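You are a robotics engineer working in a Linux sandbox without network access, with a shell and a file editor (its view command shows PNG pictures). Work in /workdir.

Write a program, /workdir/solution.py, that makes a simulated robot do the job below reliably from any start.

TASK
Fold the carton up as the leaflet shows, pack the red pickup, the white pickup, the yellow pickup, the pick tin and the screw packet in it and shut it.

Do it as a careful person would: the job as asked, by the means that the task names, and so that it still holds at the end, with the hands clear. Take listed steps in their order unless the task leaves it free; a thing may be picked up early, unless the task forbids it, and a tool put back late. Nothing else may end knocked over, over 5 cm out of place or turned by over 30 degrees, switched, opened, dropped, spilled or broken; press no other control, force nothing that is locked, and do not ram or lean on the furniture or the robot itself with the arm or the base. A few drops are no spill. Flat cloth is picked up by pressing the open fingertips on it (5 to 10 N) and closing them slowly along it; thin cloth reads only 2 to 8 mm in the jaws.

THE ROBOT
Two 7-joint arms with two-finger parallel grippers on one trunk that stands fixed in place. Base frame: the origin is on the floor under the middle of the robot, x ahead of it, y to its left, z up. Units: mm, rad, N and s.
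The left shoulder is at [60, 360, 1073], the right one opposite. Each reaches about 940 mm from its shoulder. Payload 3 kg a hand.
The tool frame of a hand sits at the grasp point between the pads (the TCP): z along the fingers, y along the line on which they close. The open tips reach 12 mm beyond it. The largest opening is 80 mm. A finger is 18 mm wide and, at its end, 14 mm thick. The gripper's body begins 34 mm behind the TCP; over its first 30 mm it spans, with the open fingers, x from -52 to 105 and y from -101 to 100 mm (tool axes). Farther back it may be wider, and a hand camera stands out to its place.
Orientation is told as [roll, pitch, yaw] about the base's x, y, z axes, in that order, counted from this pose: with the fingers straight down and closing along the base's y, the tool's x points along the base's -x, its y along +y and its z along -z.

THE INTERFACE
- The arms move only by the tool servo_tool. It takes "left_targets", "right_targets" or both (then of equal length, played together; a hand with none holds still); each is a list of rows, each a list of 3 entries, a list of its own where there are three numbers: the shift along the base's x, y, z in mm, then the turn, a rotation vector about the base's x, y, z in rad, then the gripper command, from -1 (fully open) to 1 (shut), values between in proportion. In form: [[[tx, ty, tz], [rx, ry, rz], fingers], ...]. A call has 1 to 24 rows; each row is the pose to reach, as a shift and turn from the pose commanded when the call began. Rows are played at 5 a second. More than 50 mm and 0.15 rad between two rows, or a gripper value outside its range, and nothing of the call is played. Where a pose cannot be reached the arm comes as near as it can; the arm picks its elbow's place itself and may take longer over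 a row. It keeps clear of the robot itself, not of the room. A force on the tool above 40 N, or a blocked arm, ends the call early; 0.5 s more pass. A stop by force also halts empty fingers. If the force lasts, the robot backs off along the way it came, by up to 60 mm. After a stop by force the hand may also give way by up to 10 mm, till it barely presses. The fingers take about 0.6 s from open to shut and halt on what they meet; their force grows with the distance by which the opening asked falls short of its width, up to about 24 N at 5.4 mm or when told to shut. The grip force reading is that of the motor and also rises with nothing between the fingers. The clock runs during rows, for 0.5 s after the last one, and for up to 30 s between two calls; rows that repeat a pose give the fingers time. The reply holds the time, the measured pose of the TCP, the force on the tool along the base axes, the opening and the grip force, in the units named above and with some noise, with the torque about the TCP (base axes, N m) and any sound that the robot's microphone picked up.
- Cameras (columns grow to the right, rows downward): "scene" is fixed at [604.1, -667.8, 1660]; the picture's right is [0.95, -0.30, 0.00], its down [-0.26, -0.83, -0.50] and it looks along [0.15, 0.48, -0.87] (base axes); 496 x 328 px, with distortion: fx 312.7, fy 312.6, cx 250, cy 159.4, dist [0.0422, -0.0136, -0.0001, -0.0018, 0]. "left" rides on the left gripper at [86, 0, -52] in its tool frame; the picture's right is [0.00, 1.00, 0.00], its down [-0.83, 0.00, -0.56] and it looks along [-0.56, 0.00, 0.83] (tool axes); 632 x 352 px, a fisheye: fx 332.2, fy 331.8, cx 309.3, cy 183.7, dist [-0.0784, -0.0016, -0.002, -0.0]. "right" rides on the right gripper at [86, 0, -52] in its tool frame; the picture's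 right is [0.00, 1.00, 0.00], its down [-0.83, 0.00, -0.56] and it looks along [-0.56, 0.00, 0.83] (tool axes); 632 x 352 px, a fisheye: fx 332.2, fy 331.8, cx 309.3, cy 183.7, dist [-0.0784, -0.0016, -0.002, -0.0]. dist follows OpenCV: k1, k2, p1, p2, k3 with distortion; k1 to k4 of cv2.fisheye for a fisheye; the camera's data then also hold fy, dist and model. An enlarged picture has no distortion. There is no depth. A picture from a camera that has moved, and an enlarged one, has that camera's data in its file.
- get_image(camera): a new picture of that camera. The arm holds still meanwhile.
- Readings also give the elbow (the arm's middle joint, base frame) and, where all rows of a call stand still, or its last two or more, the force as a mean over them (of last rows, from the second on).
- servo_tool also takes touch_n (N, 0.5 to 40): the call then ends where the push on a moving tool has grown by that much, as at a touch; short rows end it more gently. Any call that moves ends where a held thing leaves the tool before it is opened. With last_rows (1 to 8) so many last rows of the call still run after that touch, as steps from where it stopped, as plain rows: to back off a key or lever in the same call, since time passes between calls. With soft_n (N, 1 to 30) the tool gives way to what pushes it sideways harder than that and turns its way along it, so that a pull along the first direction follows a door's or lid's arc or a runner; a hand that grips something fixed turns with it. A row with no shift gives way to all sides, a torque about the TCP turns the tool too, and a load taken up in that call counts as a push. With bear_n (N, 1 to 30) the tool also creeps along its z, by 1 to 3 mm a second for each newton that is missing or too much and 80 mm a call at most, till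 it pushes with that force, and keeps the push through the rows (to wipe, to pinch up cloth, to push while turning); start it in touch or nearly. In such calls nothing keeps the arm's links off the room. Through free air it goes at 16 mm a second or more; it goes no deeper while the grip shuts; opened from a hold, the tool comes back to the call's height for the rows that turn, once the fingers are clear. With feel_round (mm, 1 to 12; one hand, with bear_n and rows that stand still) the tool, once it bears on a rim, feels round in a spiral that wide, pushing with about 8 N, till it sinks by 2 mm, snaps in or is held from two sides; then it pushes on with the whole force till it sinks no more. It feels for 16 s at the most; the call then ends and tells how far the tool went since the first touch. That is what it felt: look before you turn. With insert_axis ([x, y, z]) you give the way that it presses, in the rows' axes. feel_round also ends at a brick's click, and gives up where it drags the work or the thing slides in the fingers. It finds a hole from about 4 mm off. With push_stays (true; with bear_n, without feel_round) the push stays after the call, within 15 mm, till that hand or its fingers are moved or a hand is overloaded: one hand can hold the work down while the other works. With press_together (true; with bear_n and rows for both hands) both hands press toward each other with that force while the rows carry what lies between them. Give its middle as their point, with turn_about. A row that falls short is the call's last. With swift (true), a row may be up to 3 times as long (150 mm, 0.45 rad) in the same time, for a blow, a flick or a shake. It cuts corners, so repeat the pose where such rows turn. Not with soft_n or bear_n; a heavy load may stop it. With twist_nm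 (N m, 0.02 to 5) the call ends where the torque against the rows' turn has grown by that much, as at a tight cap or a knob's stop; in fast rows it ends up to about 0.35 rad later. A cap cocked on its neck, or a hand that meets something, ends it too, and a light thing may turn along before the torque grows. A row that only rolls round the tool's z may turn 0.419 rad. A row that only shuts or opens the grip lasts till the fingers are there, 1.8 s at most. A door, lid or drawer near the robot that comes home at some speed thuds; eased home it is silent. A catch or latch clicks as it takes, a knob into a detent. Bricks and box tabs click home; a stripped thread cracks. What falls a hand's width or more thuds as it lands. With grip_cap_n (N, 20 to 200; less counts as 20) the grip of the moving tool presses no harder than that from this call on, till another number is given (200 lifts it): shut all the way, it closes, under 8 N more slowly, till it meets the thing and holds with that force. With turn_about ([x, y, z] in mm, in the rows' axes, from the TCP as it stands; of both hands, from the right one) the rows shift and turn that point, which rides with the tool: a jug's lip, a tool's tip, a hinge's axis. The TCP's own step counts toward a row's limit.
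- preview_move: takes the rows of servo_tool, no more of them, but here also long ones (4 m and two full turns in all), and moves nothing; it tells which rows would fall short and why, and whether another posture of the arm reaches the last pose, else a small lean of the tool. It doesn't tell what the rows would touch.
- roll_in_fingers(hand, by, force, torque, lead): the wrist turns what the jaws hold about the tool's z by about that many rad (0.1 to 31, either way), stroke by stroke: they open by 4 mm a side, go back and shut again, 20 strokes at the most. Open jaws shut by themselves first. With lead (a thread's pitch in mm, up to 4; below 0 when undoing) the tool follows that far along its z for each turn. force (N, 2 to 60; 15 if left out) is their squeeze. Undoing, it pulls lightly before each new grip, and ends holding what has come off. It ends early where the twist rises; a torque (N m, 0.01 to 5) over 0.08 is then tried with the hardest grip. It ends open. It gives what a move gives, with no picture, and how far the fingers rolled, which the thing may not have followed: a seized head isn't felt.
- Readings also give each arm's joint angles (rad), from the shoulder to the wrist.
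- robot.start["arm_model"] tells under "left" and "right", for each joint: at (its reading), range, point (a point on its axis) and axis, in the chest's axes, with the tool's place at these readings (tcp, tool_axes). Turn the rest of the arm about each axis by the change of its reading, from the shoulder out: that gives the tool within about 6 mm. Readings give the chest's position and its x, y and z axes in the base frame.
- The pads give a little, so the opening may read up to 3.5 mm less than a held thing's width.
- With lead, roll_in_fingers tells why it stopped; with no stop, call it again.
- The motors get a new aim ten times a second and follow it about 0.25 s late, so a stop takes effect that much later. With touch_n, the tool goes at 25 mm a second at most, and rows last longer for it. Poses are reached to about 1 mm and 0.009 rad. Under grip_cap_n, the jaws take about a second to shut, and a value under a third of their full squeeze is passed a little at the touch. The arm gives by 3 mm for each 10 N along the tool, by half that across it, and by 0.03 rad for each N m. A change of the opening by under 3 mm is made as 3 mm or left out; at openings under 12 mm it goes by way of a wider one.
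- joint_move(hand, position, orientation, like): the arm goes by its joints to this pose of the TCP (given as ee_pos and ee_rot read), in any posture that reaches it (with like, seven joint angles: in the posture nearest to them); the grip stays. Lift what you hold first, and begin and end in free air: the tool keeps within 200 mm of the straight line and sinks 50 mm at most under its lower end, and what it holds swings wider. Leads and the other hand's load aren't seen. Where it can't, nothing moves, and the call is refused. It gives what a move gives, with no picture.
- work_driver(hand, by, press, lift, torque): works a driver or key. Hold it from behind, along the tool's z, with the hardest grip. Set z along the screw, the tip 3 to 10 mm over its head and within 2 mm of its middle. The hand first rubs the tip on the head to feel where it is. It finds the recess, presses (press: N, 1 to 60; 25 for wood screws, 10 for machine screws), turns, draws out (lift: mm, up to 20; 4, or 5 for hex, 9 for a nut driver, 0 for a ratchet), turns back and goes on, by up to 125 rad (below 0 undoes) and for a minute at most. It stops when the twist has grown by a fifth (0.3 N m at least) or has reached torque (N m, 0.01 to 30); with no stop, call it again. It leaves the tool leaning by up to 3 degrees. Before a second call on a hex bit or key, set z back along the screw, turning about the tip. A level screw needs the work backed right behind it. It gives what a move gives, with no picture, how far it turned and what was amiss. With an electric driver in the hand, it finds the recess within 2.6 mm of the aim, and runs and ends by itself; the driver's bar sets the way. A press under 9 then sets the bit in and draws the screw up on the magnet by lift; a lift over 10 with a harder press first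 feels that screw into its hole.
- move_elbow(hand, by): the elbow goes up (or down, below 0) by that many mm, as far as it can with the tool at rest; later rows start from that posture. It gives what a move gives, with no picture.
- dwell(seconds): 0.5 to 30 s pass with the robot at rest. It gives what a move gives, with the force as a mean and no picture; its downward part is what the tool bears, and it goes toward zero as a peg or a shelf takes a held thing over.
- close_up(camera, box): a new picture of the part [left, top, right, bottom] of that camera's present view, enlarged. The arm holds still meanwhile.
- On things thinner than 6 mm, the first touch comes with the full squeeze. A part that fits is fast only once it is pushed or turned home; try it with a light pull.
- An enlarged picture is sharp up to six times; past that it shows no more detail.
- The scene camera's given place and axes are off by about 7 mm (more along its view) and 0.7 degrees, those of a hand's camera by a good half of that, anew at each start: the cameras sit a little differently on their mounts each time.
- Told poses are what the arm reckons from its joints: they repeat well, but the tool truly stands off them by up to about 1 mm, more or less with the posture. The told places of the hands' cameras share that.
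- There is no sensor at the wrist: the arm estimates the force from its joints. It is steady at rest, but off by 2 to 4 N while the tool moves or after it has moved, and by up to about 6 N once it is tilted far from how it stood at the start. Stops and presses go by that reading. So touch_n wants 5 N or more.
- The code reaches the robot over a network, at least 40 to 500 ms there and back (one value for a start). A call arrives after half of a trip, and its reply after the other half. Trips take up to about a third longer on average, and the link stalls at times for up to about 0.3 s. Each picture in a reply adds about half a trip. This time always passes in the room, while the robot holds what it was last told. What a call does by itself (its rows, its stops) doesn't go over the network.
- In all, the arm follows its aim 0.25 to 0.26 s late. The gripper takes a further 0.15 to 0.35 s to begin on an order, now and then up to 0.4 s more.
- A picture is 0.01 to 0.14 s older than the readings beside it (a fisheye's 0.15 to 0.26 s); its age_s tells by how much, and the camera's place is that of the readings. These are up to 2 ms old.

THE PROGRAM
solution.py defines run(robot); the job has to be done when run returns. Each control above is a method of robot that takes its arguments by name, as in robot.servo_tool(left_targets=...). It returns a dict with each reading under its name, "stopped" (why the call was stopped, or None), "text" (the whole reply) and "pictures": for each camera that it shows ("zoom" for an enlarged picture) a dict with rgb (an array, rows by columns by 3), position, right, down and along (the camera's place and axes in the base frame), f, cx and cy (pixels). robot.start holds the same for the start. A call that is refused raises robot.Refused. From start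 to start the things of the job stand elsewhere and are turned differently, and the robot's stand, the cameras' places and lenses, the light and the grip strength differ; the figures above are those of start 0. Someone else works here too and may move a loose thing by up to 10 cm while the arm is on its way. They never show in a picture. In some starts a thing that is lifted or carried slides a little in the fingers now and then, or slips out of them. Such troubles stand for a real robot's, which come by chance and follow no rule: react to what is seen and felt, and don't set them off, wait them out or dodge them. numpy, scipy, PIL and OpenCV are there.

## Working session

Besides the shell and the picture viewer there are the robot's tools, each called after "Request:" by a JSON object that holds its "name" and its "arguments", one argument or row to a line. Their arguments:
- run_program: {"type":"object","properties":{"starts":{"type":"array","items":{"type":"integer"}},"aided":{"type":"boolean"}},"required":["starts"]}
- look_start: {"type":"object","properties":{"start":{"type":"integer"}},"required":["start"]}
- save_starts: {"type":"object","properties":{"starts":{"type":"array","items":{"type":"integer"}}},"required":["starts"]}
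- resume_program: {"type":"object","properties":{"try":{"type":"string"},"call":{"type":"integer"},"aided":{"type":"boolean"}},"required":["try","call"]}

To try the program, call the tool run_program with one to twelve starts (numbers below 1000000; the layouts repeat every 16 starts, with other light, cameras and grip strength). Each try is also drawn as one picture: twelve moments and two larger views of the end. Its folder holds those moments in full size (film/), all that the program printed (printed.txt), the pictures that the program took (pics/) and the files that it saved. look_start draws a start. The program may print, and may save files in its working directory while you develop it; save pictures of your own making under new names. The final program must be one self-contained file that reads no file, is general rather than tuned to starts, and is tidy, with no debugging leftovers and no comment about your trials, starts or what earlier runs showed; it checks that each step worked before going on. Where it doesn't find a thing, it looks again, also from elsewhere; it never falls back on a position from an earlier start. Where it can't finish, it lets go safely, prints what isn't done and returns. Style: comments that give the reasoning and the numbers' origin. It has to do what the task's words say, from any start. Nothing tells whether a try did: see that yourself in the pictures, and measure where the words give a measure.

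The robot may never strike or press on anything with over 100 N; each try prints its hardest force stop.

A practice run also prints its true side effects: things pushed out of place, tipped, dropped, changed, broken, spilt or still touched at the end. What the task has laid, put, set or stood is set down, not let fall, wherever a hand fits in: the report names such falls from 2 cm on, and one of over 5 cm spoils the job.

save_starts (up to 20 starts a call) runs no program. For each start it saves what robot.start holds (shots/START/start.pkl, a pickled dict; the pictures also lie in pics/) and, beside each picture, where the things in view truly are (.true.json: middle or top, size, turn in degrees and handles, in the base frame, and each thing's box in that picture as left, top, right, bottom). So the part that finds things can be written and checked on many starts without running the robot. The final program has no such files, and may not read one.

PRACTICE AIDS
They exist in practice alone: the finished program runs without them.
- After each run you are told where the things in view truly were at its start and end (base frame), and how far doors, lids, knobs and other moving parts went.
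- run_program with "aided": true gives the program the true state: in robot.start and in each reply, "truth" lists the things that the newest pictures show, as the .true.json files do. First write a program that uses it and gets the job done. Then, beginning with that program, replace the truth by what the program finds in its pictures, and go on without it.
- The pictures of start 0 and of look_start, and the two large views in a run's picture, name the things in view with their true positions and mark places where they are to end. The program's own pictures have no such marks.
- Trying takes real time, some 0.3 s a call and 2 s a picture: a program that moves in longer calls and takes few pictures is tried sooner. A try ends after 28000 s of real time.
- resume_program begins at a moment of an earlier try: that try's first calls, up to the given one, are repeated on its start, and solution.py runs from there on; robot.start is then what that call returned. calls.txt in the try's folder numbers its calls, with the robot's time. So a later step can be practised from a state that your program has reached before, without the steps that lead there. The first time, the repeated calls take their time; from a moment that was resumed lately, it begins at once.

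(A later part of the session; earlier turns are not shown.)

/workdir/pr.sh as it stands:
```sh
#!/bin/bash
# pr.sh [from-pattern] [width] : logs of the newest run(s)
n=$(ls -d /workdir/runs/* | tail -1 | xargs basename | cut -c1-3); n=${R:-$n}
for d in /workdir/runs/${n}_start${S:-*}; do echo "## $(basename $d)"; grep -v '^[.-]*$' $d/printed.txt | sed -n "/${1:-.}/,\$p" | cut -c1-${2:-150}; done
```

Request:
{"name": "run_program", "arguments": {
  "starts": [1,2,3,4,5,12],
  "aided": true
}}

```text
start 1: the program ran to its end; ended at 285 s after 114 calls; force stops 0; side effects: px box lid is still touched; picture: runs/081_start1/film.png
truly, at the start (base frame, mm): carton middle [738.0, -274.0, 741.0], turned 164.0 degrees; red pickup middle [874.0, 105.0, 758.0], turned -84.0 degrees; carton inside top [738.0, -276.0, 743.0], turned 164.0 degrees; white pickup middle [816.0, 95.0, 758.0], turned -93.0 degrees; yellow pickup middle [759.0, 86.0, 758.0], turned -86.0 degrees; pick tin middle [683.0, 130.0, 757.0], turned -78.0 degrees; screw packet middle [686.0, 50.0, 757.0], turned -94.0 degrees; carton right side middle [631.0, -244.0, 741.0], turned to 0.0 degrees (shut 90.0, open 0.0); carton right back ear middle [601.0, -350.0, 741.0], turned to 0.0 degrees (shut 90.0, open 0.0); grey t-shirt middle [765.0, 306.0, 781.0], its own corners (two of the hem, then the upper outer ends) [[629.0, 350.0, 742.0], [765.0, 324.0, 741.0], [679.0, 229.0, 743.0], [695.0, 384.0, 741.0]], the middle of its top edge [904.0, 297.0, 749.0], 13% lying open; carton right front ear middle [663.0, -136.0, 741.0], turned to -0.0 degrees (shut 90.0, open 0.0); carton back wall middle [708.0, -381.0, 741.0], turned to -0.0 degrees (shut 90.0, open 0.0); carton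 front wall middle [769.0, -167.0, 741.0], turned to -0.0 degrees (shut 90.0, open 0.0); packing board middle [769.0, 92.0, 744.0], turned -88.0 degrees; carton right lid wing middle [580.0, -458.0, 741.0], turned to 0.0 degrees (shut 90.0, open 0.0); carton wall top middle [777.0, -141.0, 741.0], turned to -0.0 degrees (shut 90.0, open 0.0)
truly, at the end (base frame, mm): carton middle [641.0, -261.0, 742.0], turned 175.0 degrees; carton inside top [641.0, -263.0, 743.0], turned 175.0 degrees; white pickup middle [816.0, 95.0, 758.0], turned -93.0 degrees; yellow pickup middle [759.0, 86.0, 758.0], turned -86.0 degrees; pick tin middle [683.0, 130.0, 757.0], turned -78.0 degrees; screw packet middle [686.0, 50.0, 757.0], turned -94.0 degrees; carton back wall middle [631.0, -372.0, 741.0], turned to -0.2 degrees (shut 90.0, open 0.0); carton lid middle [622.0, -477.0, 741.0], turned to 0.2 degrees (shut 90.0, open 0.0); carton right back ear middle [541.0, -363.0, 766.0], turned to -0.8 degrees (shut 90.0, open 0.0); carton left back ear middle [723.0, -379.0, 766.0], turned to -4.6 degrees (shut 90.0, open 0.0); carton right lid wing middle [521.0, -472.0, 741.0], turned to -0.0 degrees (shut 90.0, open 0.0); carton left lid wing middle [723.0, -489.0, 742.0], turned to 0.2 degrees (shut 90.0, open 0.0); carton wall top middle [653.0, -122.0, 742.0], turned to -0.4 degrees (shut 90.0, open 0.0); carton inner wall middle [655.0, -95.0, 742.0], turned to 0.5 degrees (shut 90.0, open 0.0); carton front wall middle [650.0, -150.0, 742.0], turned to 0.1 degrees (shut 90.0, open 0.0); carton right front ear middle [560.0, -141.0, 766.0], turned to -0.7 degrees (shut 90.0, open 0.0)
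truly, parts that move: carton right side turns from 90 (shut) to 0 (open) degrees: 0 at the start, 0 to 140.3 on the way, 80.3 at the end; carton right back ear turns from 90 (shut) to 0 (open) degrees: 0 at the start, -7.4 to 0 on the way, -0.8 at the end; carton right front ear turns from 90 (shut) to 0 (open) degrees: -0 at the start, -7.3 to -0 on the way, -0.7 at the end; carton back wall turns from 90 (shut) to 0 (open) degrees: -0 at the start, -0.9 to 2.6 on the way, -0.2 at the end; carton front wall turns from 90 (shut) to 0 (open) degrees: -0 at the start, -1.2 to 0.1 on the way, 0.1 at the end; carton right lid wing turns from 90 (shut) to 0 (open) degrees: 0 at the start, 0 to 0 on the way, -0 at the end; carton wall top turns from 90 (shut) to 0 (open) degrees: -0 at the start, -0.5 to 0.5 on the way, -0.4 at the end; carton inner wall turns from 90 (shut) to 0 (open) degrees: -0 at the start, -0 to 1.1 on the way, 0.5 at the end
.2 err -0.4 -0.5 -0.2 FEf-4/-4 Sn82/80 Sf84/82
TROUBLE folding an ear in (a pose was out of reach)
----------------------------------------------------------------------------------------------------------------------------------------------------------------------------------------------------------------------------------------------------------------------------------------------------------------------------------------------------------------------------------------------------------------------------------------------------------------------------------------------------------------------------------------------------------------------------------------------------------------------------------------------------------------------------------------------------------------------------------------------------------------------------------------------------------------------------------------------------------------------------------------------------------------------------------------------------------------------------------------------------------------------------------------------------------------------------------------------------------------------------------------------------------------------------------------------------------------------------------------------------------------------------------------------------------------------------------------------------------------------------------------------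--------------------------------------------------------------------------------------------------------------------------------------------------------------------------------------------------------------------------------------------------------------------------------------------------------------------------------------------------------------------------------------------------------------------------------------------------------------------------------------------------------------------------------------------------------------------------------------------------------------------------------------------------------------------------------------------------------------------------------------------------------------------------------------------------------------------------------------------------------------------------------------------------------------------------------------------------------------------------------------------------------------------------------------------------------------------------------------------------

start 2: the program ran to its end; ended at 1002 s after 444 calls; force stops 0; side effects: none; picture: runs/081_start2/film.png
truly, at the start (base frame, mm): carton middle [692.0, -173.0, 741.0], turned -158.0 degrees; red pickup middle [610.0, 202.0, 758.0], turned 90.0 degrees; carton inside top [692.0, -175.0, 743.0], turned -158.0 degrees; white pickup middle [668.0, 206.0, 758.0], turned 81.0 degrees; yellow pickup middle [726.0, 210.0, 758.0], turned 88.0 degrees; pick tin middle [797.0, 158.0, 757.0], turned 96.0 degrees; screw packet middle [803.0, 238.0, 757.0], turned 80.0 degrees; carton right side middle [589.0, -215.0, 741.0], turned to 0.0 degrees (shut 90.0, open 0.0); carton right front ear middle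 [547.0, -111.0, 741.0], turned to -0.0 degrees (shut 90.0, open 0.0); carton front wall middle [650.0, -70.0, 741.0], turned to -0.0 degrees (shut 90.0, open 0.0); carton wall top middle [639.0, -44.0, 741.0], turned to -0.0 degrees (shut 90.0, open 0.0); grey t-shirt middle [715.0, 456.0, 781.0], its own corners (two of the hem, then the upper outer ends) [[579.0, 500.0, 742.0], [715.0, 474.0, 741.0], [629.0, 379.0, 743.0], [645.0, 535.0, 741.0]], the middle of its top edge [854.0, 447.0, 749.0], 13% lying open; carton inner wall middle [629.0, -19.0, 741.0], turned to -0.0 degrees (shut 90.0, open 0.0); carton right back ear middle [631.0, -318.0, 741.0], turned to 0.0 degrees (shut 90.0, open 0.0); carton back wall middle [734.0, -277.0, 741.0], turned to -0.0 degrees (shut 90.0, open 0.0); packing board middle [715.0, 204.0, 744.0], turned 86.0 degrees
truly, at the end (base frame, mm): carton middle [632.0, -127.0, 741.0], turned -180.0 degrees; red pickup middle [589.0, -105.0, 752.0], turned 91.0 degrees; carton inside top [632.0, -129.0, 743.0], turned -180.0 degrees; white pickup middle [629.0, -101.0, 752.0], turned 90.0 degrees; yellow pickup middle [669.0, -104.0, 752.0], turned 90.0 degrees; pick tin middle [659.0, -176.0, 751.0], turned 137.0 degrees; screw packet middle [594.0, -175.0, 751.0], turned 90.0 degrees; packing board middle [715.0, 204.0, 744.0], turned 86.0 degrees; carton wall top middle [631.0, -44.0, 791.0], turned to 85.8 degrees (shut 90.0, open 0.0); carton front wall middle [631.0, -40.0, 766.0], turned to 89.4 degrees (shut 90.0, open 0.0); carton inner wall middle [631.0, -47.0, 767.0], turned to 93.3 degrees (shut 90.0, open 0.0); grey t-shirt middle [715.0, 456.0, 781.0], its own corners (two of the hem, then the upper outer ends)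 [[579.0, 500.0, 742.0], [715.0, 474.0, 741.0], [629.0, 379.0, 743.0], [645.0, 535.0, 741.0]], the middle of its top edge [854.0, 447.0, 749.0], 13% lying open; carton right side middle [545.0, -127.0, 766.0], turned to 89.6 degrees (shut 90.0, open 0.0); carton right lid wing middle [552.0, -132.0, 770.0], turned to 97.8 degrees (shut 90.0, open 0.0); carton lid middle [632.0, -134.0, 789.0], turned to 93.4 degrees (shut 90.0, open 0.0); carton right back ear middle [573.0, -211.0, 766.0], turned to 89.4 degrees (shut 90.0, open 0.0)
truly, parts that move: carton right side turns from 90 (shut) to 0 (open) degrees: 0 at the start, 0 to 141 on the way, 89.6 at the end; carton right front ear turns from 90 (shut) to 0 (open) degrees: -0 at the start, -8.4 to 130.9 on the way, 89.6 at the end; carton front wall turns from 90 (shut) to 0 (open) degrees: -0 at the start, -0.6 to 93.9 on the way, 89.4 at the end; carton wall top turns from 90 (shut) to 0 (open) degrees: -0 at the start, -0.6 to 98.5 on the way, 85.8 at the end; carton inner wall turns from 90 (shut) to 0 (open) degrees: -0 at the start, -0 to 108.6 on the way, 93.3 at the end; carton right back ear turns from 90 (shut) to 0 (open) degrees: 0 at the start, -8.6 to 165 on the way, 89.4 at the end; carton back wall turns from 90 (shut) to 0 (open) degrees: -0 at the start, -0.2 to 90.7 on the way, 87.5 at the end; carton left side turns from 90 (shut) to 0 (open) degrees: 0 at the start, -0.1 to 144.3 on the way, 91 at the end
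 back 87 lid 92 / e[-0 0 -0] F[1 0 2] w80 BA88 LI93 FL86 Wn98 Wf98 d 1 -1 -1
== end call 444 t1001
---------------------------------------------------------------------------------------------------------------------------------------------------------------------------------------------------------------------------------------------------------------------------------------------------------------------------------------------------------------------------------------------------------------------------------------------------------------------------------------------------------------------------------------------------------------------------------------------------------------------------------------------------------------------------------------------------------------------------------------------------------------------------------------------------------------------------------------------------------------------------------------------------------------------------------------------------------------------------------------------------------------------------------------------------------------------------------------------------------------------------------------------------------------------------------------------------------------------------------------------------------------------------------------------------------------------------------------------------------------------------------------------------------------------------------------------------------------------------------------------------------------------------------------------------------------------------------------------------------------------------------------------------------------------------------------------------------------------------------------------------------------------------------------------------------------------------------------------------------------------------------------------------------------------------------------------------------------------------------------------------------------------------------------------------------------------------------------------------------------------------------------------------------------------------------------------------------------------------------------------------------------------------------------------------------------------------------------------------------------------------------------------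---------------------------------------------------------------------------------------------------

start 3: the program ran to its end; ended at 382 s after 176 calls; force stops 0; side effects: none; picture: runs/081_start3/film.png
truly, at the start (base frame, mm): carton middle [742.0, -175.0, 741.0], turned 173.0 degrees; red pickup middle [619.0, 231.0, 758.0], turned 77.0 degrees; carton inside top [742.0, -176.0, 743.0], turned 173.0 degrees; white pickup middle [677.0, 221.0, 758.0], turned 68.0 degrees; yellow pickup middle [734.0, 211.0, 758.0], turned 75.0 degrees; pick tin middle [791.0, 145.0, 757.0], turned 83.0 degrees; screw packet middle [815.0, 222.0, 757.0], turned 67.0 degrees; carton right side middle [632.0, -160.0, 741.0], turned to 0.0 degrees (shut 90.0, open 0.0); carton right back ear middle [618.0, -270.0, 741.0], turned to 0.0 degrees (shut 90.0, open 0.0); carton right front ear middle [646.0, -49.0, 741.0], turned to -0.0 degrees (shut 90.0, open 0.0); carton right lid wing middle [614.0, -380.0, 741.0], turned to 0.0 degrees (shut 90.0, open 0.0); carton back wall middle [728.0, -285.0, 741.0], turned to -0.0 degrees (shut 90.0, open 0.0); packing board middle [722.0, 209.0, 744.0], turned 73.0 degrees; carton front wall middle [756.0, -64.0, 741.0], turned to -0.0 degrees (shut 90.0, open 0.0); grey t-shirt middle [715.0, 456.0, 781.0], its own corners (two of the hem, then the upper outer ends) [[579.0, 500.0, 742.0], [715.0, 474.0, 741.0], [629.0, 379.0, 743.0], [645.0, 535.0, 741.0]], the middle of its top edge [854.0, 447.0, 749.0], 13% lying open; carton lid middle [715.0, -390.0, 741.0], turned to 0.0 degrees (shut 90.0, open 0.0)
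truly, at the end (base frame, mm): carton middle [585.0, -166.0, 742.0], turned 178.0 degrees; red pickup middle [619.0, 231.0, 758.0], turned 77.0 degrees; carton inside top [585.0, -167.0, 743.0], turned 178.0 degrees; white pickup middle [677.0, 221.0, 758.0], turned 68.0 degrees; yellow pickup middle [734.0, 211.0, 758.0], turned 75.0 degrees; pick tin middle [791.0, 145.0, 757.0], turned 83.0 degrees; screw packet middle [815.0, 222.0, 757.0], turned 67.0 degrees; carton wall top middle [589.0, -50.0, 784.0], turned to 53.5 degrees (shut 90.0, open 0.0); carton inner wall middle [588.0, -74.0, 793.0], turned to 59.4 degrees (shut 90.0, open 0.0); carton left back ear middle [644.0, -255.0, 768.0], turned to 81.7 degrees (shut 90.0, open 0.0); carton front wall middle [589.0, -64.0, 761.0], turned to 52.0 degrees (shut 90.0, open 0.0); carton left front ear middle [648.0, -81.0, 769.0], turned to 83.3 degrees (shut 90.0, open 0.0); carton right front ear middle [528.0, -77.0, 769.0], turned to 83.2 degrees (shut 90.0, open 0.0); carton back wall middle [582.0, -277.0, 742.0], turned to -0.0 degrees (shut 90.0, open 0.0); carton right back ear middle [521.0, -249.0, 768.0], turned to 85.4 degrees (shut 90.0, open 0.0); carton lid middle [578.0, -383.0, 741.0], turned to 0.0 degrees (shut 90.0, open 0.0)
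truly, parts that move: carton right side turns from 90 (shut) to 0 (open) degrees: 0 at the start, 0 to 141 on the way, 84.6 at the end; carton right back ear turns from 90 (shut) to 0 (open) degrees: 0 at the start, -8.6 to 138.2 on the way, 85.4 at the end; carton right front ear turns from 90 (shut) to 0 (open) degrees: -0 at the start, -8.4 to 127.8 on the way, 83.2 at the end; carton right lid wing turns from 90 (shut) to 0 (open) degrees: 0 at the start, 0 to 0 on the way, 0 at the end; carton back wall turns from 90 (shut) to 0 (open) degrees: -0 at the start, -0.4 to 1.9 on the way, -0 at the end; carton front wall turns from 90 (shut) to 0 (open) degrees: -0 at the start, -1.6 to 93.2 on the way, 52 at the end; carton lid turns from 90 (shut) to 0 (open) degrees: 0 at the start, 0 to 2.2 on the way, 0 at the end; carton wall top turns from 90 (shut) to 0 (open) degrees: -0 at the start, -0.6 to 98.7 on the way, 53.5 at the end
2.4 err 2.8 1.1 -0.4 FR49/52 TO99/54 IN89/59
TROUBLE rolling the front wall over (it did not stay)
------------------------------------------------------------------------------------------------------------------------------------------------------------------------------------------------------------------------------------------------------------------------------------------------------------------------------------------------------------------------------------------------------------------------------------------------------------------------------------------------------------------------------------------------------------------------------------------------------------------------------------------------------------------------------------------------------------------------------------------------------------------------------------------------------------------------------------------------------------------------------------------------------------------------------------------------------------------------------------------------------------------------------------------------------------------------------------------------------------------------------------------------------------------------------------------------------------------------------------------------------------------------------------------------------------------------------------------------------------------------------------------------------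------------------------------------------------------------------------------------------------------------------------------------------------------------------------------------------------------------------------------------------------------------------------------------------------------------------------------------------------------------------------------------------------------------------------------------------------------------------------------------------------------------------------------------------------------------------------------------------------------------------------------------------------------------------------------------------------------------------------------------------------------------------------------------------------------------------------------------------------------------------------------------------------------------------------------------------------------------------------------------------------------------------------------------------------------------------------------------------

start 4: the program ran to its end; ended at 957 s after 459 calls; force stops 0; side effects: none; picture: runs/081_start4/film.png
truly, at the start (base frame, mm): carton middle [731.0, -166.0, 741.0], turned -164.0 degrees; red pickup middle [822.0, 235.0, 758.0], turned -70.0 degrees; carton inside top [732.0, -167.0, 743.0], turned -164.0 degrees; white pickup middle [768.0, 212.0, 758.0], turned -79.0 degrees; yellow pickup middle [714.0, 188.0, 758.0], turned -72.0 degrees; pick tin middle [630.0, 213.0, 757.0], turned -64.0 degrees; screw packet middle [652.0, 136.0, 757.0], turned -80.0 degrees; carton right side middle [625.0, -197.0, 741.0], turned to 0.0 degrees (shut 90.0, open 0.0); carton right front ear middle [593.0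, -89.0, 741.0], turned to -0.0 degrees (shut 90.0, open 0.0); carton front wall middle [700.0, -59.0, 741.0], turned to -0.0 degrees (shut 90.0, open 0.0); carton wall top middle [692.0, -32.0, 741.0], turned to -0.0 degrees (shut 90.0, open 0.0); carton inner wall middle [684.0, -6.0, 741.0], turned to 0.0 degrees (shut 90.0, open 0.0); carton right back ear middle [656.0, -303.0, 741.0], turned to 0.0 degrees (shut 90.0, open 0.0); carton back wall middle [763.0, -272.0, 741.0], turned to -0.0 degrees (shut 90.0, open 0.0); carton left side middle [838.0, -134.0, 741.0], turned to 0.0 degrees (shut 90.0, open 0.0); carton left front ear middle [806.0, -26.0, 741.0], turned to -0.0 degrees (shut 90.0, open 0.0)
truly, at the end (base frame, mm): carton middle [631.0, -129.0, 741.0], turned 180.0 degrees; red pickup middle [586.0, -107.0, 752.0], turned -91.0 degrees; carton inside top [631.0, -130.0, 743.0], turned 180.0 degrees; white pickup middle [627.0, -103.0, 752.0], turned -91.0 degrees; yellow pickup middle [667.0, -107.0, 752.0], turned -90.0 degrees; pick tin middle [658.0, -179.0, 751.0], turned -24.0 degrees; screw packet middle [592.0, -178.0, 751.0], turned -90.0 degrees; packing board middle [723.0, 197.0, 744.0], turned -74.0 degrees; carton wall top middle [631.0, -45.0, 791.0], turned to 86.0 degrees (shut 90.0, open 0.0); carton front wall middle [631.0, -42.0, 766.0], turned to 89.4 degrees (shut 90.0, open 0.0); carton inner wall middle [631.0, -49.0, 767.0], turned to 93.2 degrees (shut 90.0, open 0.0); grey t-shirt middle [715.0, 456.0, 781.0], its own corners (two of the hem, then the upper outer ends) [[579.0, 500.0, 742.0], [715.0, 474.0, 741.0], [629.0, 379.0, 743.0], [645.0, 535.0, 741.0]], the middle of its top edge [854.0, 447.0, 749.0],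 13% lying open; carton right side middle [544.0, -128.0, 766.0], turned to 90.2 degrees (shut 90.0, open 0.0); carton right lid wing middle [551.0, -133.0, 770.0], turned to 97.6 degrees (shut 90.0, open 0.0); carton lid middle [630.0, -136.0, 789.0], turned to 93.5 degrees (shut 90.0, open 0.0); carton right back ear middle [571.0, -212.0, 766.0], turned to 89.4 degrees (shut 90.0, open 0.0)
truly, parts that move: carton right side turns from 90 (shut) to 0 (open) degrees: 0 at the start, 0 to 141 on the way, 90.2 at the end; carton right front ear turns from 90 (shut) to 0 (open) degrees: -0 at the start, -8.5 to 121.1 on the way, 89.6 at the end; carton front wall turns from 90 (shut) to 0 (open) degrees: -0 at the start, -1.2 to 93.9 on the way, 89.4 at the end; carton wall top turns from 90 (shut) to 0 (open) degrees: -0 at the start, -0.6 to 98.9 on the way, 86 at the end; carton inner wall turns from 90 (shut) to 0 (open) degrees: 0 at the start, 0 to 107.8 on the way, 93.2 at the end; carton right back ear turns from 90 (shut) to 0 (open) degrees: 0 at the start, -8.6 to 163.5 on the way, 89.4 at the end; carton back wall turns from 90 (shut) to 0 (open) degrees: -0 at the start, -0.4 to 90.7 on the way, 87.5 at the end; carton left side turns from 90 (shut) to 0 (open) degrees: 0 at the start, -0.1 to 144 on the way, 91 at the end
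95 back 87 lid 92 / e[0 0 0] F[-1 0 -1] w80 BA88 LI94 FL86 Wn98 Wf97 d 1 -0 0
== end call 459 t957
---------------------------------------------------------------------------------------------------------------------------------------------------------------------------------------------------------------------------------------------------------------------------------------------------------------------------------------------------------------------------------------------------------------------------------------------------------------------------------------------------------------------------------------------------------------------------------------------------------------------------------------------------------------------------------------------------------------------------------------------------------------------------------------------------------------------------------------------------------------------------------------------------------------------------------------------------------------------------------------------------------------------------------------------------------------------------------------------------------------------------------------------------------------------------------------------------------------------------------------------------------------------------------------------------------------------------------------------------------------------------------------------------------------------------------------------------------------------------------------------------------------------------------------------------------------------------------------------------------------------------------------------------------------------------------------------------------------------------------------------------------------------------------------------------------------------------------------------------------------------------------------------------------------------------------------------------------------------------------------------------------------------------------------------------------------------------------------------------------------------------------------------------------------------------------------------------------------------------------------------------------------------------------------------------------------------------------------------------------------------------------------------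---------------------------------------------------------------------------------------------------

start 5: the program ran to its end; ended at 994 s after 488 calls; force stops 0; side effects: none; picture: runs/081_start5/film.png
truly, at the start (base frame, mm): carton middle [711.0, -220.0, 741.0], turned 172.0 degrees; red pickup middle [826.0, 85.0, 758.0], turned -105.0 degrees; carton inside top [711.0, -221.0, 743.0], turned 172.0 degrees; white pickup middle [769.0, 97.0, 758.0], turned -114.0 degrees; yellow pickup middle [711.0, 108.0, 758.0], turned -107.0 degrees; pick tin middle [656.0, 176.0, 757.0], turned -99.0 degrees; screw packet middle [630.0, 100.0, 757.0], turned -115.0 degrees; grey t-shirt middle [715.0, 356.0, 781.0], its own corners (two of the hem, then the upper outer ends) [[579.0, 400.0, 742.0], [715.0, 374.0, 741.0], [629.0, 279.0, 743.0], [645.0, 434.0, 741.0]], the middle of its top edge [854.0, 347.0, 749.0], 13% lying open; carton right side middle [601.0, -204.0, 741.0], turned to 0.0 degrees (shut 90.0, open 0.0); carton right front ear middle [617.0, -93.0, 741.0], turned to -0.0 degrees (shut 90.0, open 0.0); packing board middle [724.0, 110.0, 744.0], turned -109.0 degrees; carton front wall middle [727.0, -110.0, 741.0], turned to -0.0 degrees (shut 90.0, open 0.0); carton right back ear middle [585.0, -314.0, 741.0], turned to 0.0 degrees (shut 90.0, open 0.0); carton wall top middle [731.0, -82.0, 741.0], turned to -0.0 degrees (shut 90.0, open 0.0); carton inner wall middle [735.0, -55.0, 741.0], turned to 0.0 degrees (shut 90.0, open 0.0); carton back wall middle [695.0, -330.0, 741.0], turned to -0.0 degrees (shut 90.0, open 0.0)
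truly, at the end (base frame, mm): carton middle [639.0, -288.0, 741.0], turned 168.0 degrees; red pickup middle [826.0, 85.0, 758.0], turned -105.0 degrees; carton inside top [639.0, -289.0, 743.0], turned 168.0 degrees; white pickup middle [769.0, 97.0, 758.0], turned -114.0 degrees; yellow pickup middle [711.0, 108.0, 758.0], turned -107.0 degrees; pick tin middle [656.0, -181.0, 762.0], turned -45.0 degrees; screw packet middle [631.0, 100.0, 757.0], turned -117.0 degrees; packing board middle [724.0, 110.0, 744.0], turned -109.0 degrees; carton lid flap middle [583.0, -548.0, 875.0], turned to 56.6 degrees (shut 90.0, open 0.0); carton right lid wing middle [522.0, -456.0, 830.0], turned to 98.0 degrees (shut 90.0, open 0.0); carton lid middle [598.0, -480.0, 812.0], turned to -1.0 degrees (shut 90.0, open 0.0); carton left lid wing middle [677.0, -490.0, 830.0], turned to 98.2 degrees (shut 90.0, open 0.0); grey t-shirt middle [715.0, 356.0, 781.0], its own corners (two of the hem, then the upper outer ends) [[579.0, 400.0, 742.0], [715.0, 374.0, 741.0], [629.0, 279.0, 743.0], [645.0, 434.0, 741.0]], the middle of its top edge [854.0, 347.0, 749.0], 13% lying open; carton wall top middle [657.0, -206.0, 791.0], turned to 87.6 degrees (shut 90.0, open 0.0); carton front wall middle [658.0, -203.0, 766.0], turned to 89.4 degrees (shut 90.0, open 0.0); carton inner wall middle [656.0, -210.0, 767.0], turned to 91.6 degrees (shut 90.0, open 0.0)
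truly, parts that move: carton right side turns from 90 (shut) to 0 (open) degrees: 0 at the start, 0 to 140.7 on the way, 90.1 at the end; carton right front ear turns from 90 (shut) to 0 (open) degrees: -0 at the start, -7.9 to 126 on the way, 89.6 at the end; carton front wall turns from 90 (shut) to 0 (open) degrees: -0 at the start, -0.9 to 93.4 on the way, 89.4 at the end; carton right back ear turns from 90 (shut) to 0 (open) degrees: 0 at the start, -8 to 163.9 on the way, 94.8 at the end; carton wall top turns from 90 (shut) to 0 (open) degrees: -0 at the start, -0.6 to 98.9 on the way, 87.6 at the end; carton inner wall turns from 90 (shut) to 0 (open) degrees: 0 at the start, 0 to 106.8 on the way, 91.6 at the end; carton back wall turns from 90 (shut) to 0 (open) degrees: -0 at the start, -1.2 to 33.3 on the way, 33.3 at the end; carton left side turns from 90 (shut) to 0 (open) degrees: 0 at the start, -0.1 to 144 on the way, 91.1 at the end
1.2 0 z757 tilt0
TROUBLE packing the screw packet (the carton is not where it was, nor near there)
------------------------------------------------------------------------------------------------------------------------------------------------------------------------------------------------------------------------------------------------------------------------------------------------------------------------------------------------------------------------------------------------------------------------------------------------------------------------------------------------------------------------------------------------------------------------------------------------------------------------------------------------------------------------------------------------------------------------------------------------------------------------------------------------------------------------------------------------------------------------------------------------------------------------------------------------------------------------------------------------------------------------------------------------------------------------------------------------------------------------------------------------------------------------------------------------------------------------------------------------------------------------------------------------------------------------------------------------------------------------------------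------------------------------------------------------------------------------------------------------------------------------------------------------------------------------------------------------------------------------------------------------------------------------------------------------------------------------------------------------------------------------------------------------------------------------------------------------------------------------------------------------------------------------------------------------------------------------------------------------------------------------------------------------------------------------------------------------------------------------------------------------------------------------------------------------------------------------------------------------------------------------------------------------------------------------------------------------------------------------------------------------------------------------------------------------------------------------------------------------------

start 12: the program ran to its end; ended at 935 s after 444 calls; force stops 0; side effects: none; picture: runs/081_start12/film.png
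truly, at the start (base frame, mm): carton middle [715.0, -216.0, 741.0], turned -178.0 degrees; red pickup middle [678.0, 94.0, 758.0], turned 94.0 degrees; carton inside top [715.0, -218.0, 743.0], turned -178.0 degrees; white pickup middle [736.0, 102.0, 758.0], turned 85.0 degrees; yellow pickup middle [794.0, 109.0, 758.0], turned 92.0 degrees; pick tin middle [868.0, 63.0, 757.0], turned 100.0 degrees; screw packet middle [868.0, 143.0, 757.0], turned 84.0 degrees; carton right side middle [604.0, -219.0, 741.0], turned to 0.0 degrees (shut 90.0, open 0.0); carton right back ear middle [608.0, -330.0, 741.0], turned to 0.0 degrees (shut 90.0, open 0.0); carton right front ear middle [601.0, -107.0, 741.0], turned to -0.0 degrees (shut 90.0, open 0.0); carton back wall middle [719.0, -327.0, 741.0], turned to -0.0 degrees (shut 90.0, open 0.0); carton front wall middle [712.0, -105.0, 741.0], turned to -0.0 degrees (shut 90.0, open 0.0); carton wall top middle [711.0, -77.0, 741.0], turned to -0.0 degrees (shut 90.0, open 0.0); carton inner wall middle [710.0, -50.0, 741.0], turned to -0.0 degrees (shut 90.0, open 0.0); carton right lid wing middle [621.0, -440.0, 741.0], turned to 0.0 degrees (shut 90.0, open 0.0); carton left side middle [827.0, -213.0, 741.0], turned to 0.0 degrees (shut 90.0, open 0.0)
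truly, at the end (base frame, mm): carton middle [629.0, -128.0, 741.0], turned 180.0 degrees; red pickup middle [585.0, -105.0, 752.0], turned 89.0 degrees; carton inside top [629.0, -129.0, 743.0], turned 180.0 degrees; white pickup middle [627.0, -101.0, 752.0], turned 88.0 degrees; yellow pickup middle [665.0, -104.0, 752.0], turned 89.0 degrees; pick tin middle [653.0, -176.0, 751.0], turned 138.0 degrees; screw packet middle [588.0, -177.0, 751.0], turned 90.0 degrees; grey t-shirt middle [715.0, 356.0, 781.0], its own corners (two of the hem, then the upper outer ends) [[579.0, 400.0, 742.0], [715.0, 374.0, 741.0], [629.0, 279.0, 743.0], [645.0, 434.0, 741.0]], the middle of its top edge [854.0, 347.0, 749.0], 13% lying open; carton wall top middle [629.0, -44.0, 791.0], turned to 86.4 degrees (shut 90.0, open 0.0); carton front wall middle [629.0, -41.0, 766.0], turned to 89.4 degrees (shut 90.0, open 0.0); carton inner wall middle [629.0, -48.0, 767.0], turned to 92.7 degrees (shut 90.0, open 0.0); carton lid flap middle [629.0, -53.0, 768.0], turned to 86.4 degrees (shut 90.0, open 0.0); packing board middle [783.0, 103.0, 744.0], turned 90.0 degrees; carton right side middle [542.0, -128.0, 766.0], turned to 89.7 degrees (shut 90.0, open 0.0); carton right lid wing middle [549.0, -132.0, 770.0], turned to 97.5 degrees (shut 90.0, open 0.0); carton lid middle [629.0, -135.0, 789.0], turned to 93.3 degrees (shut 90.0, open 0.0)
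truly, parts that move: carton right side turns from 90 (shut) to 0 (open) degrees: 0 at the start, 0 to 141 on the way, 89.7 at the end; carton right back ear turns from 90 (shut) to 0 (open) degrees: 0 at the start, -8.6 to 163.2 on the way, 89.4 at the end; carton right front ear turns from 90 (shut) to 0 (open) degrees: -0 at the start, -8.5 to 127.2 on the way, 89.6 at the end; carton back wall turns from 90 (shut) to 0 (open) degrees: -0 at the start, -0.2 to 90.6 on the way, 87.5 at the end; carton front wall turns from 90 (shut) to 0 (open) degrees: -0 at the start, -0.7 to 93.7 on the way, 89.4 at the end; carton wall top turns from 90 (shut) to 0 (open) degrees: -0 at the start, -0.5 to 98.5 on the way, 86.4 at the end; carton inner wall turns from 90 (shut) to 0 (open) degrees: -0 at the start, -0 to 108.6 on the way, 92.7 at the end; carton right lid wing turns from 90 (shut) to 0 (open) degrees: 0 at the start, 0 to 170.8 on the way, 97.5 at the end
1 back 87 lid 92 / e[0 -0 0] F[0 0 -0] w80 BA88 LI93 FL86 Wn98 Wf97 d 2 -0 -0
== end call 444 t935
----------------------------------------------------------------------------------------------------------------------------------------------------------------------------------------------------------------------------------------------------------------------------------------------------------------------------------------------------------------------------------------------------------------------------------------------------------------------------------------------------------------------------------------------------------------------------------------------------------------------------------------------------------------------------------------------------------------------------------------------------------------------------------------------------------------------------------------------------------------------------------------------------------------------------------------------------------------------------------------------------------------------------------------------------------------------------------------------------------------------------------------------------------------------------------------------------------------------------------------------------------------------------------------------------------------------------------------------------------------------------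--------------------------------------------------------------------------------------------------------------------------------------------------------------------------------------------------------------------------------------------------------------------------------------------------------------------------------------------------------------------------------------------------------------------------------------------------------------------------------------------------------------------------------------------------------------------------------------------------------------------------------------------------------------------------------------------------------------------------------------------------------------------------------------------------------------------------------------------------------------------------------------------------------------------------------------------------------------------------------------------------------------------------------------------------------------------------------------------------------------------
```

```bash
cd /workdir; ./pr.sh . 170 | grep "##\|==\|RETRY\|TROUBLE\|STOP\|short\|Error\|near" | grep -v "left the tool"| tr '\n' ';' | sed 's/## /\n/g; s/== //g; s/ call / /g'
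```

```text
081_start1;survey 0 t0;lay_blank 17 t38;calibrate_left 30 t69;fold_sides 40 t92;fold_ears 81 t205;   NOTE left hand short: row 16 (row 16: the arm is stretched; short by 10.0 mm and 0.14 rad) L[0.46 1.40 0.53 0.49 -0.49 1.07 -2.80] R[-0.12 0.63 0.02 2.08 0.43 0.48 -2.;   RETRY a pose was out of reach;   NOTE left hand short: row 16 (row 16: the arm is stretched; short by 9.0 mm and 0.14 rad) L[0.51 1.40 0.37 0.46 -0.31 1.08 -2.84] R[-0.13 0.63 0.02 2.08 0.43 0.47 -1.9;   RETRY a pose was out of reach;   NOTE left hand short: row 16 (row 16: the arm is stretched; short by 10.0 mm and 0.14 rad) L[0.56 1.40 0.21 0.44 -0.15 1.07 -2.87] R[-0.13 0.63 0.02 2.08 0.43 0.47 -1.;   RETRY a pose was out of reach;TROUBLE folding an ear in (a pose was out of reach);
081_start12;survey 0 t0;lay_blank 17 t31;calibrate_left 26 t48;fold_sides 36 t65;fold_ears 79 t164;stand_sides 124 t262;fold_front 131 t278;fold_back 171 t360;start_wings 212 t453;fold_wings 239 t519;fold_flap 274 t590;pack 303 t654;shut 409 t847;end 444 t935;
081_start2;survey 0 t0;lay_blank 17 t34;calibrate_left 36 t73;fold_sides 46 t92;fold_ears 89 t201;stand_sides 134 t306;fold_front 141 t324;fold_back 183 t416;start_wings 224 t512;fold_wings 251 t583;fold_flap 286 t660;pack 315 t728;shut 409 t908;end 444 t1001;
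081_start3;survey 0 t0;lay_blank 17 t32;calibrate_left 31 t59;fold_sides 41 t76;fold_ears 83 t176;stand_sides 128 t277;fold_front 135 t294;TROUBLE rolling the front wall over (it did not stay);
081_start4;survey 0 t0;lay_blank 17 t31;calibrate_left 35 t68;fold_sides 45 t85;fold_ears 88 t186;stand_sides 133 t287;fold_front 140 t303;fold_back 181 t388;start_wings 222 t476;fold_wings 249 t543;fold_flap 284 t614;pack 313 t678;   RETRY it slipped out of the fingers;shut 424 t869;end 459 t957;
081_start5;survey 0 t0;lay_blank 17 t32;calibrate_left 35 t69;fold_sides 45 t88;fold_ears 87 t192;stand_sides 132 t296;fold_front 139 t313;fold_back 180 t404;start_wings 221 t499;fold_wings 248 t569;fold_flap 283 t645;pack 312 t713;   RETRY the carton is not where it was, nor near there;   RETRY the carton is not where it was, nor near there;   RETRY the carton is not where it was, nor near there;   RETRY the carton is not where it was, nor near there;   RETRY the carton is not where it was, nor near there;   RETRY the carton is not where it was, nor near there;   RETRY the carton is not where it was, nor near there;TROUBLE packing the screw packet (the carton is not where it was, nor near there);
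```

```bash
cd /workdir; wc -l src/*.py; cat src/a_base.py src/b_model.py
```

```text
   57 src/a_base.py
  123 src/b_model.py
  246 src/c_vision.py
  161 src/d_hands.py
  255 src/e_setup.py
  223 src/f_tray.py
  194 src/g_lid.py
  217 src/h_pack.py
  113 src/i_shut.py
    7 src/x_try.py
   98 src/z_dev.py
 1694 total
"""Folds the roll-end mailer as the leaflet shows, packs five things in it and shuts it.

Units are mm, degrees and N. The carton frame has its origin under the middle of the base, +y toward
the front wall (the one that rolls over), -y toward the lid and z up. The carton is worked with its
front toward the left arm, so "near" is its side at -x and "far" its side at +x.
"""
import math
import re

import cv2
import numpy as np
from scipy.spatial.transform import Rotation

LEFT, RIGHT = 'left', 'right'
EX, EY, UP = np.eye(3)


class Trouble(Exception):
    """A step did not work out; the message says how."""


# ---------------------------------------------------------------- geometry

def vec(*parts):
    return np.array(parts, float)


def unit(v):
    return v / np.linalg.norm(v, axis=-1, keepdims=True)


def sin(angle):
    return math.sin(math.radians(angle))


def cos(angle):
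    return math.cos(math.radians(angle))


def turn(rotation_vector):
    """The rotation matrix of a rotation vector whose length is in degrees."""
    return cv2.Rodrigues(np.radians(rotation_vector))[0]


def between(a, b):
    """The rotation vector (rad, base axes) that takes the axes a to the axes b."""
    return Rotation.from_matrix(b @ a.T).as_rotvec()


def swing(start, toward, angle):
    """The direction `start`, turned by `angle` toward the direction at right angles to it."""
    return start * cos(angle) + toward * sin(angle)


def wrap(angle, period=360):
    return (angle + period / 2) % period - period / 2


# ---------------------------------------------------------------- the carton

CARD = 3.0          # thickness; this and the outlines were measured on enlarged pictures of the blank
HALF = 86.5         # middle of the base to each of its creases
WALL = 49.5         # a wall, crease to crease
LID = 161.5
WING = 41.0
FLAP = 41.5
FRONT_EAR, BACK_EAR = 84.0, -82.0       # y of the ears' creases
NEAR, FAR = -1, 1


def blank_panels():
    """name -> (parent, a point of its crease, the way out from the crease, outline), as the blank lies flat."""
    def mirrored(*points):
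        return list(points) + [(-x, y) for x, y in points[::-1]]

    panels = {
        'base': (None, None, None, mirrored((86.5, -86.5), (86.5, 86.5))),
        'front': ('base', (0, 86.5), (0, 1), mirrored((86.5, 86.5), (86.5, 136))),
        'top': ('front', (0, 136), (0, 1), mirrored((83, 136), (83, 142))),
        'inner': ('top', (0, 142), (0, 1),
                  mirrored((83.5, 142), (81, 189.7), (66, 189.7), (66, 192.8), (30, 192.8), (30, 189.7))),
        'back': ('base', (0, -86.5), (0, -1), mirrored((86.5, -136), (86.5, -86.5))),
        'lid': ('back', (0, -136), (0, -1), mirrored((82, -297.5), (82, -136))),
        'flap': ('lid', (0, -297.5), (0, -1), mirrored((66.2, -339), (76.2, -297.5)))}
    for s in (NEAR, FAR):
        def sided(*points):
            return [(s * x, y) for x, y in points][::s]

        panels['side', s] = ('base', (s * 86.5, 0), (s, 0),
                             sided((86.5, -82), (135.5, -82), (135.5, 84), (86.5, 84)))
        panels['front ear', s] = (('side', s), (0, 84), (0, 1),
                                  sided((89, 84), (133.5, 84), (133.5, 123), (123.5, 143.3), (89, 143.3)))
        panels['back ear', s] = (('side', s), (0, -82), (0, -1),
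                                 sided((89, -139.8), (123.5, -139.8), (133.5, -119.5), (133.5, -82), (89, -82)))
        panels['wing', s] = ('lid', (s * 82, 0), (s, 0),
                             sided((82, -291.5), (122.8, -276), (122.8, -183.5), (103, -152.3), (93, -143), (82, -140.5)))
    return panels


PANELS = blank_panels()
CREASES = [name for name in PANELS if name != 'base']


def panels_beyond(creases):
    """The numbers of the panels that move with these creases."""
    moved = set(creases)
    for name, (parent, *_) in PANELS.items():
        if parent in moved:
            moved.add(name)
    return [i for i, name in enumerate(PANELS) if name in moved]


def panel_map():
    """Which panel each half millimetre of the flat blank belongs to (-1: none), from (-150, -350) on."""
    labels = np.full((1120, 600), -1, np.int32)
    for i, (*_, outline) in enumerate(PANELS.values()):
        cv2.fillPoly(labels, [np.int32((vec(*outline) + (150, 350)) * 2)], i)
    return labels


def outline_samples(step=6):
    """Points along all panels' edges: the panel's number, the point, the way out, and what is joined on there."""
    rows = []
    for i, (*_, outline) in enumerate(PANELS.values()):
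        for a, b in zip(vec(*outline), np.roll(outline, -1, 0)):
            length = np.linalg.norm(b - a)
            count = int((length - 2) / step)
            dx, dy = (b - a) / length
            rows += [(i, *(a + (b - a) * (k + 1) / (count + 1)), CARD / 2, dy, -dx, 0) for k in range(count)]
    rows = np.array(rows)
    beyond = np.int32((rows[:, 1:3] + 1.2 * rows[:, 4:6] + (150, 350)) * 2)
    return rows[:, 0].astype(int), rows[:, 1:4], rows[:, 4:], PANEL_MAP[beyond[:, 1], beyond[:, 0]]


PANEL_MAP = panel_map()
EDGE_PANEL, EDGE_POINT, EDGE_OUT, EDGE_NEIGHBOUR = outline_samples()


class Carton(dict):
    """Where the carton is ('x', 'y', 'z', 'yaw') and how far each crease is folded."""

    @classmethod
    def flat(cls, x, y, z, yaw):
        return cls(dict.fromkeys(CREASES, 0.0), x=x, y=y, z=z, yaw=yaw)

    def changed(self, changes):
        return Carton({**self, **changes})

    @property
    def axes(self):
        return turn(UP * self['yaw'])

    def place(self, x, y, z):
        """A point of the carton frame, in the base frame."""
        return vec(self['x'], self['y'], self['z']) + self.axes @ vec(x, y, z)

    def frames(self):
        """For each panel, the rotation and the shift that take its flat points to the base frame."""
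        done = {}
        for name, (parent, crease, out, _) in PANELS.items():
            if parent is None:
                done[name] = self.axes, self.place(0, 0, 0)
            else:
                axes, shift = done[parent]
                pivot = vec(*crease, CARD / 2)
                fold = turn(vec(out[1], -out[0], 0) * self[name])
                done[name] = axes @ fold, shift + axes @ (pivot - fold @ pivot)
        return np.array([f[0] for f in done.values()]), np.array([f[1] for f in done.values()])

    def first_hit(self, eye, targets):
        """Which share of the way from the eye to each target is free of card (inf: all of it and beyond)."""
        nearest = np.full(len(targets), np.inf)
        for i, (axes, shift) in enumerate(zip(*self.frames())):
            start, way = (eye - shift) @ axes, (targets - eye) @ axes
            share = (CARD / 2 - start[2]) / np.where(way[:, 2] == 0, 1e-9, way[:, 2])
            cell = np.clip((start[:2] + share[:, None] * way[:, :2] + (150, 350)) * 2, 0, (599, 1119)).astype(int)
            hit = (PANEL_MAP[cell[:, 1], cell[:, 0]] == i) & (share > 0)
            nearest[hit] = np.minimum(nearest, share)[hit]
        return nearest
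```

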